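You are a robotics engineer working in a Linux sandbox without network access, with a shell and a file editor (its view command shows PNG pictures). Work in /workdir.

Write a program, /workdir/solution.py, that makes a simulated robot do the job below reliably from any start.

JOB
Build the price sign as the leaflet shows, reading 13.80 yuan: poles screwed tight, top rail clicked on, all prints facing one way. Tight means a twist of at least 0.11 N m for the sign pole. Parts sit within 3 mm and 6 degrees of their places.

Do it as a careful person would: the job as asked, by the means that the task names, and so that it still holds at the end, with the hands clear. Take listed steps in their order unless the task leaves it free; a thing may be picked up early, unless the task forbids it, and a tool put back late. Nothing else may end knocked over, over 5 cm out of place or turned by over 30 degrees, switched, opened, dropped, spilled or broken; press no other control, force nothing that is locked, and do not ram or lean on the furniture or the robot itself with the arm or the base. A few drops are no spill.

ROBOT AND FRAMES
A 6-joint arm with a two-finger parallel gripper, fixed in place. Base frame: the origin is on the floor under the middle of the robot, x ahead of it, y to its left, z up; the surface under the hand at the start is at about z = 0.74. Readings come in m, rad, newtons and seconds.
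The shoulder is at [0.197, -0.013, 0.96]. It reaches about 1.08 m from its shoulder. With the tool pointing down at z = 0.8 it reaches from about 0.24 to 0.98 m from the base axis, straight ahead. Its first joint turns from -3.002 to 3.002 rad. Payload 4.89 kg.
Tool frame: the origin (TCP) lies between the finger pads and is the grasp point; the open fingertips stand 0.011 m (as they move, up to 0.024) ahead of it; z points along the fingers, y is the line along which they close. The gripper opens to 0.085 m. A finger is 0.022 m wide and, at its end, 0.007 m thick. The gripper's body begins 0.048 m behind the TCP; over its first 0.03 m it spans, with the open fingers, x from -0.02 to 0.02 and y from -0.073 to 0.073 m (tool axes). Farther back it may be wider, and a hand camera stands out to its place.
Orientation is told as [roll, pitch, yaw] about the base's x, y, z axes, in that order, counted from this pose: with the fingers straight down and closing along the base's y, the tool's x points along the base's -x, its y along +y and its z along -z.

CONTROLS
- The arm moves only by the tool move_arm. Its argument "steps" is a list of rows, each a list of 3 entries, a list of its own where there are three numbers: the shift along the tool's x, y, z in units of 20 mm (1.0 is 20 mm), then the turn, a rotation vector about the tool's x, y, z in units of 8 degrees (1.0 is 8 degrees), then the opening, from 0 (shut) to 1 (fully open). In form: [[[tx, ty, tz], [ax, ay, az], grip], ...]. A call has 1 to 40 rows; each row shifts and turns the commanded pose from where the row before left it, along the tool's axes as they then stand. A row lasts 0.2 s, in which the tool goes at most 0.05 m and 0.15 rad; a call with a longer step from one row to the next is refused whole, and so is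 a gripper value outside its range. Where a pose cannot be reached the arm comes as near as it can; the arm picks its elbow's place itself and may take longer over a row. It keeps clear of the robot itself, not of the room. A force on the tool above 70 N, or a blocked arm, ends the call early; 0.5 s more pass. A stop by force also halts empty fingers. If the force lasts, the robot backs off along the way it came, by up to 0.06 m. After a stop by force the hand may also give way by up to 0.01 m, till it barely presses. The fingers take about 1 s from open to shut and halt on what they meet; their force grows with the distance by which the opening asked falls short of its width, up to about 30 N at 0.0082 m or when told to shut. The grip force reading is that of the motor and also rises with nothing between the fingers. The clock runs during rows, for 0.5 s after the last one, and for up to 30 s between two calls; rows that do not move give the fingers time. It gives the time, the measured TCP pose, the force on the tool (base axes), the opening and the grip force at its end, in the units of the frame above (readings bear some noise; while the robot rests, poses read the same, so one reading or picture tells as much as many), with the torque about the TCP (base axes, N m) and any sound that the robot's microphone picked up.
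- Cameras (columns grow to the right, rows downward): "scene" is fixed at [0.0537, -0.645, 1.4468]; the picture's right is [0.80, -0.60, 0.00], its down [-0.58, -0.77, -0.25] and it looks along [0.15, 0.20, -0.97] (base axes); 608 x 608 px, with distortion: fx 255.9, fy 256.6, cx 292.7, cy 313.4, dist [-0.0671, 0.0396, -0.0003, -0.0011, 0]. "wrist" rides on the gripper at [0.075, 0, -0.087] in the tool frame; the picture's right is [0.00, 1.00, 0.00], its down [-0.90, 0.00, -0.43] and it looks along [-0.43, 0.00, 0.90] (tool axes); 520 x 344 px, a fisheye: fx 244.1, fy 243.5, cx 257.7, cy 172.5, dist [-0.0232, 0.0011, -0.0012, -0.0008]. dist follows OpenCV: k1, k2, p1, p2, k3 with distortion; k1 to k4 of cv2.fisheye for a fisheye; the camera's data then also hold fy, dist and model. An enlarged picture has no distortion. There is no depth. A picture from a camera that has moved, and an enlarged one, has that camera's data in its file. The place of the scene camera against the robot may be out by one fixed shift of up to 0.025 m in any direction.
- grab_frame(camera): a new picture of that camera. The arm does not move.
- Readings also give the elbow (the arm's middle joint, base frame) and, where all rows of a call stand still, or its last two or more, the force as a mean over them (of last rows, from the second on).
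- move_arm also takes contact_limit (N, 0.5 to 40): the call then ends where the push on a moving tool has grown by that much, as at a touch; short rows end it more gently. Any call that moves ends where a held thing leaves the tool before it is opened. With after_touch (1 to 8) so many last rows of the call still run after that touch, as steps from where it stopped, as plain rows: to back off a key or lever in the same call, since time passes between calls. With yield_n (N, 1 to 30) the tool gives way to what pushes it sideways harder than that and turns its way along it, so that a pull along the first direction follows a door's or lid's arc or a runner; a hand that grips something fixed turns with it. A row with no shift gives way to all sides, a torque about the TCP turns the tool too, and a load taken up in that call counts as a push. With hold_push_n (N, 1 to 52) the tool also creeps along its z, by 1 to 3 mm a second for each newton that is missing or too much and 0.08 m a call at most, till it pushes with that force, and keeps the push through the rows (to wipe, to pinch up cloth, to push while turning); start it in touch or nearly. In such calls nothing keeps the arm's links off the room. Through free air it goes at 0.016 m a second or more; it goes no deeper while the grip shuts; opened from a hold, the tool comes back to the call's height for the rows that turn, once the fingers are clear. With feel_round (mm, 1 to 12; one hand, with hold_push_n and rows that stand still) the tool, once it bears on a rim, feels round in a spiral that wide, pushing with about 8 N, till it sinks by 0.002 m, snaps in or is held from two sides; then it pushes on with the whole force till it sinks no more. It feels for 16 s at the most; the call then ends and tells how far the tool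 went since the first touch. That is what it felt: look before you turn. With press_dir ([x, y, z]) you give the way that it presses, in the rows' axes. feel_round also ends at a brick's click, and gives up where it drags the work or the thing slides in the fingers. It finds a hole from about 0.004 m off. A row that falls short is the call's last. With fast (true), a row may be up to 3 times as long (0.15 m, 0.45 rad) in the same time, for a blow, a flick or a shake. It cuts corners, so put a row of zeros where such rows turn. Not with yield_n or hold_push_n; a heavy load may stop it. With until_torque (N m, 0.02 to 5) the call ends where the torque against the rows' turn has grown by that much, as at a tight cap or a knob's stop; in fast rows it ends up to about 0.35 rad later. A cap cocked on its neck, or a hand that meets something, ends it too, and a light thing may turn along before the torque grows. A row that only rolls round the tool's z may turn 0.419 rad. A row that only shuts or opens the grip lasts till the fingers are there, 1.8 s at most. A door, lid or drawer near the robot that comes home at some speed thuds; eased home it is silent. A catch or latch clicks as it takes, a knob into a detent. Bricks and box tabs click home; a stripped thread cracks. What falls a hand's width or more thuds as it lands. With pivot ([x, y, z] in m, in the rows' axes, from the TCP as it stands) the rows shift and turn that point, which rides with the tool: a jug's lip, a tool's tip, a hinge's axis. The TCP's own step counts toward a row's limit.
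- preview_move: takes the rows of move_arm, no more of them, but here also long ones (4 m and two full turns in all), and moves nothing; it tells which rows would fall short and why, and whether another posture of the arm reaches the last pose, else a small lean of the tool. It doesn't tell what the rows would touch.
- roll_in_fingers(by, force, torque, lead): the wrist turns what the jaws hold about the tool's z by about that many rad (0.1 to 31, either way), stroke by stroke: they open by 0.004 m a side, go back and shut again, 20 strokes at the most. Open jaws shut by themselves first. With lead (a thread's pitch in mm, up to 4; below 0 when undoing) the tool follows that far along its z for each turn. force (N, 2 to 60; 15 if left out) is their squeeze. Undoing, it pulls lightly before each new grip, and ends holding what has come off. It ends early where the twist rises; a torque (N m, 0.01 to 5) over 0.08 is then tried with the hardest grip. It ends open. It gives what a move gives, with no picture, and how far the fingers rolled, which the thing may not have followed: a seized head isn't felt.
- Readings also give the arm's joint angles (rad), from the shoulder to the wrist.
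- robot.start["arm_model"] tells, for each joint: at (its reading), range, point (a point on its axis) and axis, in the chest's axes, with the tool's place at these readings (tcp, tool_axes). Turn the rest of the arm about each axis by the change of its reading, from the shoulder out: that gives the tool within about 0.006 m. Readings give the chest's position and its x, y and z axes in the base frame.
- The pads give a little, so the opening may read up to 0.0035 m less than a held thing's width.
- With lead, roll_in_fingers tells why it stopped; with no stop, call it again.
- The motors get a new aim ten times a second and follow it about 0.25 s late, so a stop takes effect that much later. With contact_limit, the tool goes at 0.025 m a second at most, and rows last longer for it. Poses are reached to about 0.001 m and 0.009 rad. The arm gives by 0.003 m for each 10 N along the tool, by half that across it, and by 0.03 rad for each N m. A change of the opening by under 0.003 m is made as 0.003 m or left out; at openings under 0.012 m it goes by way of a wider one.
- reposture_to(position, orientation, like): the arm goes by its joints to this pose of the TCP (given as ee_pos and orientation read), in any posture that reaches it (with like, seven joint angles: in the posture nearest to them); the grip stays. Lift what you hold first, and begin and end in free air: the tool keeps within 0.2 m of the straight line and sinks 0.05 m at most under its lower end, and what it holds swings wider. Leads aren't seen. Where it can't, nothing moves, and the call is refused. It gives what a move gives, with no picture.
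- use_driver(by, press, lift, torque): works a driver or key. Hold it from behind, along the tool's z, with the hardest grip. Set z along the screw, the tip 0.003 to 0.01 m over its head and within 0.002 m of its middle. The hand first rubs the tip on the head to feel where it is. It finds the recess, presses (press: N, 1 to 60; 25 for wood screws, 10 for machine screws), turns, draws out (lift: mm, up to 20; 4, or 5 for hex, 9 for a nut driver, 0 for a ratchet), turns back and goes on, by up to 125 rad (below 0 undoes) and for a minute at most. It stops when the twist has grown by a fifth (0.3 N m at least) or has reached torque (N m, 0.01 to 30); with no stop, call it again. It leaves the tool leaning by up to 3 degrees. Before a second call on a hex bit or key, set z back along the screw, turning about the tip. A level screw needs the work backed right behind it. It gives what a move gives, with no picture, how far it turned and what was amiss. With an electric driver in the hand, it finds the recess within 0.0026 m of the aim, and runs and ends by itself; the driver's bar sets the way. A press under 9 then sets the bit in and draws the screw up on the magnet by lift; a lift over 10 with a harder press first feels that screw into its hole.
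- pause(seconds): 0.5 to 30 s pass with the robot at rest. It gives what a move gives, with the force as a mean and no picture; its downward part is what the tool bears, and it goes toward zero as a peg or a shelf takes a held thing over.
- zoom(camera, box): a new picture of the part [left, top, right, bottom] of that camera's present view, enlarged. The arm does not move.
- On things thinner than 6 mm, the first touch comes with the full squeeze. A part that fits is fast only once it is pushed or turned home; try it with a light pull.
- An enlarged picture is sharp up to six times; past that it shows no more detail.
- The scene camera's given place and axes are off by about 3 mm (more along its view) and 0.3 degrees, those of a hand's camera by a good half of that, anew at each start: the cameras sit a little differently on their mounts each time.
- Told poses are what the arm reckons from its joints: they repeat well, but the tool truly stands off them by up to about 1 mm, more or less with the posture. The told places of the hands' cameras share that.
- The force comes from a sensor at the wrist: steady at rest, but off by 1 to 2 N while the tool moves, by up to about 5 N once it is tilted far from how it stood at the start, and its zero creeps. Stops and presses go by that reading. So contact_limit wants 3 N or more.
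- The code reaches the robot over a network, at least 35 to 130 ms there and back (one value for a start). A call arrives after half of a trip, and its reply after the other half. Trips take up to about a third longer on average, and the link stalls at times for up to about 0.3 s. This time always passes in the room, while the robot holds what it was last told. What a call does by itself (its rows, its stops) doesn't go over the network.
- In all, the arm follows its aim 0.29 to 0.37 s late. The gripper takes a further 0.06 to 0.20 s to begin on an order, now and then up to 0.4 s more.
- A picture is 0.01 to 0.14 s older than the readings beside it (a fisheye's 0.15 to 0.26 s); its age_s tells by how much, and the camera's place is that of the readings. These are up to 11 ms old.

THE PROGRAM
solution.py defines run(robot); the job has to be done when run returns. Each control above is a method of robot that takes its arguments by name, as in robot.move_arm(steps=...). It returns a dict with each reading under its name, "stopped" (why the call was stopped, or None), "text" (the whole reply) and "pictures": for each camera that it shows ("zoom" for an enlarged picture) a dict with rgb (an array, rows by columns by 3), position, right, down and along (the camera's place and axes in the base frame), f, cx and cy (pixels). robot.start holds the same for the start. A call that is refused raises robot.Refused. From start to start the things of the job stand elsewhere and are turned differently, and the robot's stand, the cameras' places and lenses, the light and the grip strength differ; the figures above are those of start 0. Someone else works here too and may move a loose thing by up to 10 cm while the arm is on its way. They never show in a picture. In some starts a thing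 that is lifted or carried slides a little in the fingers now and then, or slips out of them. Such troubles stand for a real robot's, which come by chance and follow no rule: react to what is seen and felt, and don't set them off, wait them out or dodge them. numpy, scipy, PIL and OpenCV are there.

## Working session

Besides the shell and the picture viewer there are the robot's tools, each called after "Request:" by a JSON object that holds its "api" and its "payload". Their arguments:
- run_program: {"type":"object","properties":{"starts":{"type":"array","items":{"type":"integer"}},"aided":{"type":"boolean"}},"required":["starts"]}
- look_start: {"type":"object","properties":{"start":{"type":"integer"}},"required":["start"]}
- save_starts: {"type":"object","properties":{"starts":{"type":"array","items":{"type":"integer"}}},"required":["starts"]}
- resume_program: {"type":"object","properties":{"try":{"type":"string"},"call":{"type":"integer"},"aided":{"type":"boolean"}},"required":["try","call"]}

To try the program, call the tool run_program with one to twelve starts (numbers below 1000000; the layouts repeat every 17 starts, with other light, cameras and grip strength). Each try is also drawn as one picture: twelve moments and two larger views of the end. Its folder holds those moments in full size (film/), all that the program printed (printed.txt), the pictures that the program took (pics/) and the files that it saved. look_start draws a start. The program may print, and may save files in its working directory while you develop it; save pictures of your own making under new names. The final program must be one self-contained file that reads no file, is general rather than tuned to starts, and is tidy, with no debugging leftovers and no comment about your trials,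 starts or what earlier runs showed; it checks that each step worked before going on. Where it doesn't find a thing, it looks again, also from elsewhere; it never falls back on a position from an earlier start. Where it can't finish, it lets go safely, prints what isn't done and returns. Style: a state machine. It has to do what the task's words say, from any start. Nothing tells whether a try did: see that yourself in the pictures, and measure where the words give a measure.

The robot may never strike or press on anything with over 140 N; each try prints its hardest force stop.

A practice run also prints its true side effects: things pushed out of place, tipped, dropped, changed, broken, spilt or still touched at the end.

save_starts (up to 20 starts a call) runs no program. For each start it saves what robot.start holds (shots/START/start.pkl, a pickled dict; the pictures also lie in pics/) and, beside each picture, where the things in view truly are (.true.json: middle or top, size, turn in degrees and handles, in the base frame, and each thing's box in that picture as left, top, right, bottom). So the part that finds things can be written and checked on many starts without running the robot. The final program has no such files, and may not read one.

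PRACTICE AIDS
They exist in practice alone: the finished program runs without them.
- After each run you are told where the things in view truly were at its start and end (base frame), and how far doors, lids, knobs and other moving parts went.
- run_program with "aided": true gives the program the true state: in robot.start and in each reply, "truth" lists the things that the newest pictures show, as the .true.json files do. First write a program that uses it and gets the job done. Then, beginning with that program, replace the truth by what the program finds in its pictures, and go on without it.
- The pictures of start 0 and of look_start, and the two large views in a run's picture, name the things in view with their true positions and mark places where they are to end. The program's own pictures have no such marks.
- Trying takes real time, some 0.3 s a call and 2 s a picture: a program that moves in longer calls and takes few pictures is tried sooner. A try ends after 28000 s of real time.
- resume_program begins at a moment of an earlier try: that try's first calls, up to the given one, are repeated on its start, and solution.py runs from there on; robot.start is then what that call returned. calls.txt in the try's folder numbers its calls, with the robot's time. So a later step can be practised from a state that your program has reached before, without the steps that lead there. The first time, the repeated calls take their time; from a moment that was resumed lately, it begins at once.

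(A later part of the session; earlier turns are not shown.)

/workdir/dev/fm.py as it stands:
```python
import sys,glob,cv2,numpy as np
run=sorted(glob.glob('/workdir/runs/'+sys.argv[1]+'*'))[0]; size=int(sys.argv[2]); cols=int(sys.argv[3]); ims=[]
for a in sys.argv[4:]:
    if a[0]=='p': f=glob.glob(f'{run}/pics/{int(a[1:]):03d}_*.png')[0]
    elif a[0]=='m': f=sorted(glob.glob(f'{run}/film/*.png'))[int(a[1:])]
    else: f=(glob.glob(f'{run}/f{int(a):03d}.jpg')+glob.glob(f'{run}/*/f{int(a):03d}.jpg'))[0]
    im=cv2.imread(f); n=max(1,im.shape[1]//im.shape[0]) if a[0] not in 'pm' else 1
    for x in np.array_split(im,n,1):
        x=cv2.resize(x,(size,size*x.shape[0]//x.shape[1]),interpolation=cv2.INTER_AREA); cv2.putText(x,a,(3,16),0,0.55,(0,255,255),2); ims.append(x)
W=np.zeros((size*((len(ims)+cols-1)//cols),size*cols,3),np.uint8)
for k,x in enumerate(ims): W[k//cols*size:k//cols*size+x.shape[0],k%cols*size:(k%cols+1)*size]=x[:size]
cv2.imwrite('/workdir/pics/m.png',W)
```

View /workdir/pics/m.png

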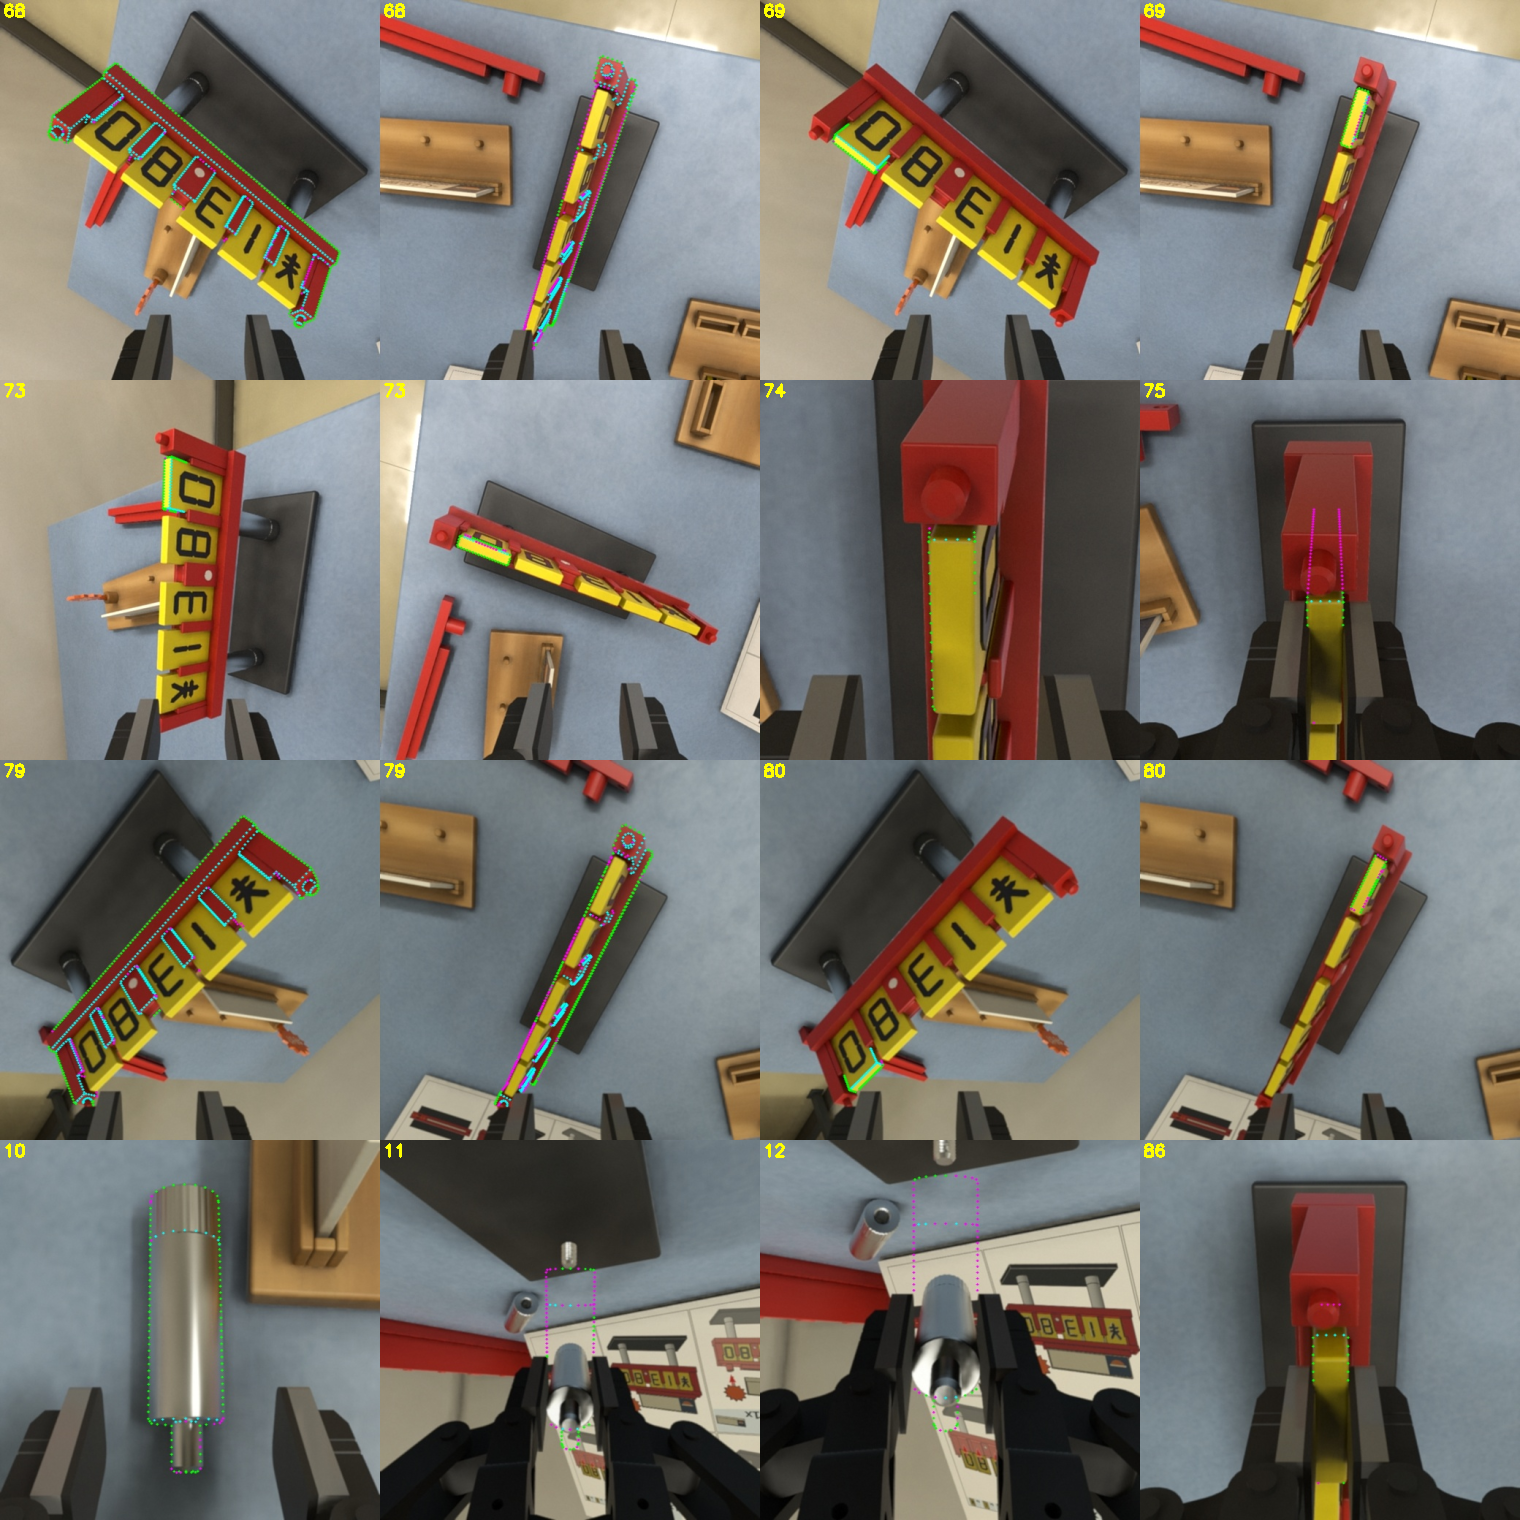

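```bash
cd /workdir; ls runs/032_start21/pics | head -8; cat > dev/lg <<'EOF'
#!/bin/bash
# condensed log: drop plain moves/pictures
f=$(ls -d /workdir/runs/$1* | head -1)/log.txt
grep -v -E "^  \[[0-9]+\] (zoom|pause|grab_frame)|== next|hold_push_n': 2\}" $f | grep -v -P "^  \[[0-9]+\] move_arm \{'steps': [0-9]+\} t:.*finger_gap: [0-9.-]+$" | sed -E "s/ee_pos: //; s/ft_force: /F/; s/finger_gap: /gap /; s/move_arm \{'steps': /mv{/; s/'//g; s/stopped in row ([0-9]+): the force on the tool changed by as much as was asked.*/TOUCH \1/; s/the tool went since the first touch:/went/; s/contact_limit: /cl/; s/hold_push_n: /push/; s/ t: [0-9.]+;//; s/ real [0-9]+//; s/^ +/ /; s/  +/ /g" | uniq | cut -c1-${2:-250}
EOF
dev/tr 032_start21 4 16 170 | head -150
```

```text
000_scene.json
000_scene.png
000_wrist.json
000_wrist.png
004_wrist.json
004_wrist.png
008_wrist.json
008_wrist.png
== take call 219 t 583
 fit 32 approach FRAME OK 1.00 191 [0.2 0.1 0.2] [ 0. 0. -0.]
 [226] mv{7, cl7} [0.0605, 0.7311, 0.794]; F[0.7, -0.4, 0.9]; gap 0.0224
 [228] mv{6} [0.0603, 0.7309, 0.8393]; F[0.1, -0.9, 0.6]; gap 0.0; stopped in row 6: the held thing left the tool;cp is now the measured one
TAKE: the part slipped out of the fingers
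== recover call 228 t 598
 guesses frame [ 66 735 781] [ 66 734 786] [ 43 734 754] [ 86 737 784] [ 83 736 769]
 fit 33 settle FRAME OK 0.90 467 [-0.5 -0.9 0.6] [-0.7 -0.1 0.4]
 fit 34 settle STAND OK 0.98 288 [-0.4 0.1 0.3] [-0.2 0. -0. ]
== find call 257 t 639
 fit 35 settle FRAME OK 0.99 528 [ 0.1 0.3 -0.3] [-0.1 -0. 0. ]
== plan call 265 t 649
 plan frame rough=False w=4 open=[22, 22] goal=True carrier=base z=[ 0. 0. -1.] p=[-5.1 6.6 54.4]
== take call 265 t 649
 fit 36 approach FRAME OK 0.99 194 [-0.1 -0.1 0. ] [-0. 0.1 -0.1]
 [272] mv{7, cl7} [0.0595, 0.7304, 0.7946]; F[0.2, -1.0, 1.1]; gap 0.022
== place call 274 t 664
 fit 37 inspect FRAME OK 0.86 79 [ 0.4 -0.1 0.2] [-0. 0. 0.1]
 fit 38 line_up STAND OK 0.99 164 [ 0.1 -0.2 -0.1] [ 0.1 -0. -0. ]
 height 19.0 off [-0.5 1. ]
 [282] mv{13, cl4} [0.514, 0.4752, 0.8888]; F[0.3, -0.8, -1.1]; gap 0.0041; TOUCH 6
--
 fit 73 approach TILE OK 0.94 84 [0.2 0.2 0.3] [ 0.1 -0. 0.2]
 [464] mv{6, cl7} [0.2672, 0.4469, 0.82]; F[0.8, -0.7, 1.3]; gap 0.026
== place call 466 t 973
 [468] mv{17} [0.4266, 0.4456, 0.9391]; F[0.5, -0.6, 0.8]; gap 0.0; heard: thud; stopped in row 9: the held thing left the tool;cp is now the measured one
PLACE: the part slipped out of the fingers
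== recover call 468 t 975
 guesses tile [444 435 757] [444 435 767] [445 434 768] [443 434 769] [447 436 755]
 fit 74 settle TILE OK 0.72 149 [ 1. -0.7 0.1] [ 0.2 -0.6 0.9]
 read 0 
 fit 75 settle STAND OK 1.00 192 [ 0.3 -0.4 -0.6] [-0. 0. -0.]
 fit 76 settle FRAME OK 0.95 396 [-0.3 -0.1 0.7] [-0. 0. 0.1]
== find call 496 t 1014
 fit 77 settle TILE OK 0.72 149 [ 0. -0. -0.1] [-0. -0.1 -0.1]
 read 0 
== plan call 504 t 1028
 plan tile rough=False w=8 open=[26, 26] goal=False carrier=None z=[-0.7 0. -0.7] p=[17.3 0. 63.3]
== take call 504 t 1028
 fit 78 approach TILE OK 1.00 104 [-0.1 0.4 0.3] [-0.2 -0.3 -0.2]
 [512] mv{6, cl7} [0.4105, 0.4443, 0.7749]; F[0.9, -0.2, -0.3]; gap 0.026
== place call 514 t 1054
 fit 79 inspect TILE OK 1.00 60 [ 0.6 0.9 -0.2] [ 0.5 -0.3 0.1]
--
 fit 95 inspect RAIL OK 0.86 119 [ 0.1 -0. 0.4] [-0.3 -0.1 0. ]
 height 5.8 off [-0.1 -0.8]
 [630] mv{5, cl4} [0.0669, 0.4141, 0.7838]; F[2.5, -0.7, 2.8]; gap 0.0181
 height -4.2 off [-0.1 -0. ]
PLACE: the top rail does not go into its place
== recover call 631 t 1247
 fit 96 inspect RAIL OK 0.88 120 [ 0.1 -0. 0.1] [-0.2 -0.1 0. ]
 fit 97 settle STAND OK 1.00 335 [0. 0.2 0.1] [ 0. -0.1 -0. ]
 fit 98 settle FRAME OK 0.93 435 [ 0.2 -0.4 0.1] [-0.1 0. -0. ]
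== plan call 642 t 1266
 plan top rail rough=True w=18 open=[36] goal=False carrier=None z=[-0. -0.8 -0.6] p=[92.5 19.4 47.9]
== place call 642 t 1266
 fit 99 inspect RAIL OK 0.88 121 [ 0.1 -0.1 0.3] [-0.3 -0. 0.1]
 height 5.1 off [ 0.3 -1.3]
 [650] mv{5, cl4} [0.0659, 0.4899, 0.784]; F[2.2, -0.8, 2.2]; gap 0.0181
 height -3.5 off [ 0.3 -1.3]
 fit 100 inspect RAIL OK 0.88 120 [0.1 0.2 0.6] [-0. -0.1 -0. ]
 height 4.2 off [0.1 0.1]
 [657] mv{5, cl4} [0.0661, 0.4909, 0.784]; F[2.7, -0.6, 1.8]; gap 0.0181
 height -3.3 off [0.1 0.1]
 fit 101 inspect RAIL OK 0.87 121 [ 0.2 -0.2 -0. ] [-0.2 -0.3 0.1]
 height 4.7 off [ 0.4 -0.5]
 [664] mv{5, cl4} [0.0659, 0.4902, 0.7828]; F[2.7, -1.5, 2.4]; gap 0.0181
 height -3.9 off [ 0.2 -0.6]
PLACE: the top rail does not go into its place
== recover call 665 t 1308
 fit 102 inspect RAIL OK 0.88 122 [0.1 0.2 0.3] [ 0.2 -0.1 0. ]
 fit 103 settle STAND OK 1.00 335 [-0.1 -0.1 -0.4] [ 0. 0. -0.]
 fit 104 settle FRAME OK 0.92 429 [-0.1 0. 0.1] [-0. -0. 0.]
== plan call 676 t 1327
 plan top rail rough=True w=18 open=[36] goal=False carrier=None z=[-0. -0.8 -0.6] p=[92.4 18.6 46.1]
== place call 676 t 1327
 fit 105 inspect RAIL OK 0.87 123 [-0. -3.4 0.4] [-0.2 0.3 2. ]
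 height 4.8 off [ 0.1 -0.7]
 [684] mv{5, cl4} [0.066, 0.491, 0.7822]; F[3.1, -1.3, 1.7]; gap 0.0181
 height -4.0 off [-0.8 0.1]
 fit 106 inspect RAIL OK 0.90 182 [ 0.1 -0.2 -1. ] [-1.3 -0.2 0.1]
 height 5.0 off [0.4 0.5]
 [691] mv{5, cl4} [0.0661, 0.489, 0.7837]; F[2.4, -0.8, 2.7]; gap 0.0181
 height -3.5 off [0.3 0.3]
 fit 107 inspect RAIL OK 0.87 123 [0. 0. 0.3] [ 1.8 -0.1 0.1]
 height 5.5 off [ 0.4 -0.2]
 [698] mv{5, cl4} [0.0675, 0.4899, 0.7829]; F[2.9, -0.8, 2.6]; gap 0.0181
 height -3.4 off [ 0.8 -0.1]
PLACE: the top rail does not go into its place
== recover call 699 t 1367
 fit 108 inspect RAIL OK 0.87 123 [ 0. -0. -0.3] [ 0.1 -0.1 0. ]
 fit 109 settle STAND OK 1.00 335 [0. 0. 0.1] [ 0. -0.1 0. ]
 fit 110 settle FRAME OK 0.92 417 [ 0.3 -0. 0.1] [-0. 0.1 -0. ]
== plan call 710 t 1387
 plan top rail rough=True w=18 open=[36] goal=False carrier=None z=[-0.1 -0.8 -0.6] p=[93.2 19. 46.4]
== place call 710 t 1387
 fit 111 inspect RAIL OK 0.86 122 [ 0. -0.3 0.1] [0. 0. 0.2]
 height 5.9 off [-0.3 -0.3]
 [718] mv{5, cl4} [0.0666, 0.4905, 0.7818]; F[2.9, -0.9, 2.7]; gap 0.0181
 height -4.2 off [-0.4 -0.5]
 fit 112 inspect RAIL OK 0.89 181 [ 0. -0.1 -0.9] [ 0.7 -0.1 0.1]
 height 4.6 off [0.2 1. ]
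 [725] mv{5, cl4} [0.0675, 0.4909, 0.7832]; F[2.4, -1.2, 1.9]; gap 0.0181
 height -4.4 off [0.2 0.8]
 fit 113 inspect RAIL OK 0.91 183 [-0.1 -0.1 -0.3] [0. 0. 0.]
 height 5.1 off [-0. 1.3]
 [732] mv{5, cl4} [0.068, 0.491, 0.7834]; F[2.3, -0.8, 2.2]; gap 0.0181
 height -3.9 off [0. 1.2]
PLACE: the top rail does not go into its place
== recover call 733 t 1423
 fit 114 inspect RAIL OK 0.87 123 [-0. 0.1 0.5] [-0.3 0.1 -0. ]
 fit 115 settle STAND OK 1.00 336 [-0.2 0.1 0.3] [-0. -0.1 -0. ]
 fit 116 settle FRAME OK 0.92 414 [0.2 0. 0.2] [-0. 0.1 -0. ]
== plan call 744 t 1443
 plan top rail rough=True w=18 open=[36] goal=False carrier=None z=[-0.1 -0.8 -0.6] p=[93.3 19.4 47. ]
== place call 744 t 1443
 fit 117 inspect RAIL OK 0.82 121 [-0.1 -4.2 1.7] [-3.4 0.8 2.6]
 height 5.1 off [-0. 0.8]
 [752] mv{5, cl4} [0.0658, 0.4886, 0.784]; F[2.9, -1.2, 2.5]; gap 0.0181
 height -3.7 off [-0. 0.4]
 fit 118 inspect RAIL OK 0.88 124 [-0.1 0.1 0.2] [ 3. -0.1 0.2]
 height 5.5 off [-0. -0.4]
 [759] mv{5, cl4} [0.0668, 0.4895, 0.7827]; F[2.9, -1.8, 2.2]; gap 0.0181
 height -3.7 off [-0.2 -0.4]
 fit 119 inspect RAIL OK 0.91 185 [ 0.1 -0.2 -0.2] [-2.5 0. -0. ]
 height 5.3 off [-0.1 1. ]
 [766] mv{5, cl4} [0.0658, 0.4886, 0.7834]; F[2.3, -2.2, 2.4]; gap 0.0181
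 height -4.5 off [-0.1 0.8]
PLACE: the top rail does not go into its place
== recover call 767 t 1481
 fit 120 inspect RAIL OK 0.89 126 [-0.1 0. -0.1] [ 2.6 -0.1 0.1]
 fit 121 settle STAND OK 1.00 336 [-0.2 0.1 0.1] [-0. -0.1 0.1]
 fit 122 settle FRAME OK 0.93 420 [ 0.1 -0. 0.2] [ 0. 0. -0.]
== plan call 778 t 1500
 plan top rail rough=True w=18 open=[36] goal=False carrier=None z=[-0.1 -0.8 -0.6] p=[94. 18.8 46.6]
== place call 778 t 1500
 fit 123 inspect RAIL OK 0.92 185 [-0. -0.7 -1. ] [ 0.7 -0. 0.3]
 height 5.9 off [-0.4 -0.5]
 [786] mv{5, cl4} [0.0673, 0.4897, 0.7832]; F[2.8, -1.3, 3.1]; gap 0.0181
 height -4.0 off [-0.3 -0.7]
 fit 124 inspect RAIL OK 0.89 126 [-0.1 -0.1 -0. ] [-0. 0.2 -0. ]
 height 5.8 off [-0.1 0.2]
 [793] mv{5, cl4} [0.0681, 0.4903, 0.7831]; F[2.7, -1.5, 3.0]; gap 0.0181
 height -4.1 off [-0.2 0.2]
 fit 125 inspect RAIL OK 0.88 125 [-0.1 -0. 0.4] [-0.2 0.2 -0. ]
 height 4.3 off [ 0.2 -0.4]
 [800] mv{5, cl4} [0.0671, 0.4908, 0.7842]; F[2.9, -0.7, 2.6]; gap 0.0176
 height -3.8 off [-0.7 -0.4]
PLACE: the top rail does not go into its place
== recover call 801 t 1538
```

```bash
cd /workdir; dev/lg 032_start21 | grep -E "read|^Done|plan t|review" | tail -22; python3 dev/fm.py 032_start21 390 4 74 77 78 79 81 82 83 84 $(grep -A3 "== review" runs/032_start21/log.txt | grep -o "fit [0-9]*" | head -1 | cut -d' ' -f2); dev/lg 032_start21 | grep -E "fit (7[4-9]|8[0-9]) "
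```

```text
 read 0 
Done: put in the 0 tile.
 plan top rail rough=True w=24 open=[42, 42] goal=False carrier=None z=[-0.3 -1. 0. ] p=[51.2 17.3 11.9]
 plan top rail rough=True w=18 open=[36, 36] goal=False carrier=None z=[ 0. -0.8 -0.6] p=[92. 17. 36.]
 plan top rail rough=True w=18 open=[36] goal=False carrier=None z=[-0. -0.8 -0.6] p=[92.5 19.4 47.9]
 plan top rail rough=True w=18 open=[36] goal=False carrier=None z=[-0. -0.8 -0.6] p=[92.4 18.6 46.1]
 plan top rail rough=True w=18 open=[36] goal=False carrier=None z=[-0.1 -0.8 -0.6] p=[93.2 19. 46.4]
 plan top rail rough=True w=18 open=[36] goal=False carrier=None z=[-0.1 -0.8 -0.6] p=[93.3 19.4 47. ]
 plan top rail rough=True w=18 open=[36] goal=False carrier=None z=[-0.1 -0.8 -0.6] p=[94. 18.8 46.6]
 plan top rail rough=False w=12 open=[30, 30] goal=True carrier=frame z=[ 0. 0. -1.] p=[ 0. 0. 36.5]
Done: click on the top rail.
 read name 
 read name 
Done: put in the name card.
Done: put in the starburst.
== review call 947 t 1762
 read name 
 read Y 
 read 1 
 read 3 
 read 8 
 read 0 
 fit 74 settle TILE OK 0.72 149 [ 1. -0.7 0.1] [ 0.2 -0.6 0.9]
 fit 75 settle STAND OK 1.00 192 [ 0.3 -0.4 -0.6] [-0. 0. -0.]
 fit 76 settle FRAME OK 0.95 396 [-0.3 -0.1 0.7] [-0. 0. 0.1]
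 fit 77 settle TILE OK 0.72 149 [ 0. -0. -0.1] [-0. -0.1 -0.1]
 fit 78 approach TILE OK 1.00 104 [-0.1 0.4 0.3] [-0.2 -0.3 -0.2]
 fit 79 inspect TILE OK 1.00 60 [ 0.6 0.9 -0.2] [ 0.5 -0.3 0.1]
 fit 80 settle TILE OK 0.83 183 [ 0.4 -0.7 -0.8] [ 0.1 -0.1 0.6]
 fit 81 approach TILE OK 1.00 104 [-0.3 0.1 0.2] [ 0. 0.3 -0.1]
 fit 82 inspect TILE OK 0.98 65 [2.2 1. 0.4] [ 0.8 -1.9 0.1]
 fit 83 line_up FRAME OK 1.00 69 [-0. 0.2 0.4] [-0.1 0.1 -0. ]
 fit 84 settle FRAME OK 0.99 412 [ 0.3 -0. -0.3] [ 0.1 -0.1 -0.1]
 fit 85 settle TILE OK 0.96 79 [ 0.2 -0.1 0.3] [ 0.1 -0. -0. ]
 fit 86 settle RAIL OK 0.99 378 [ 0.2 2.6 -0.3] [ 6.4 0.1 -0.1]
 fit 87 approach RAIL OK 0.73 173 [0.2 0.3 0.6] [-0.1 -0. 0.1]
 fit 88 inspect RAIL OK 0.93 139 [-0.8 -2.5 -0. ] [ 0.7 -0.4 1. ]
 fit 89 inspect RAIL OK 0.92 137 [-0. 0.1 -0. ] [ 0.5 0.1 -0.1]
```

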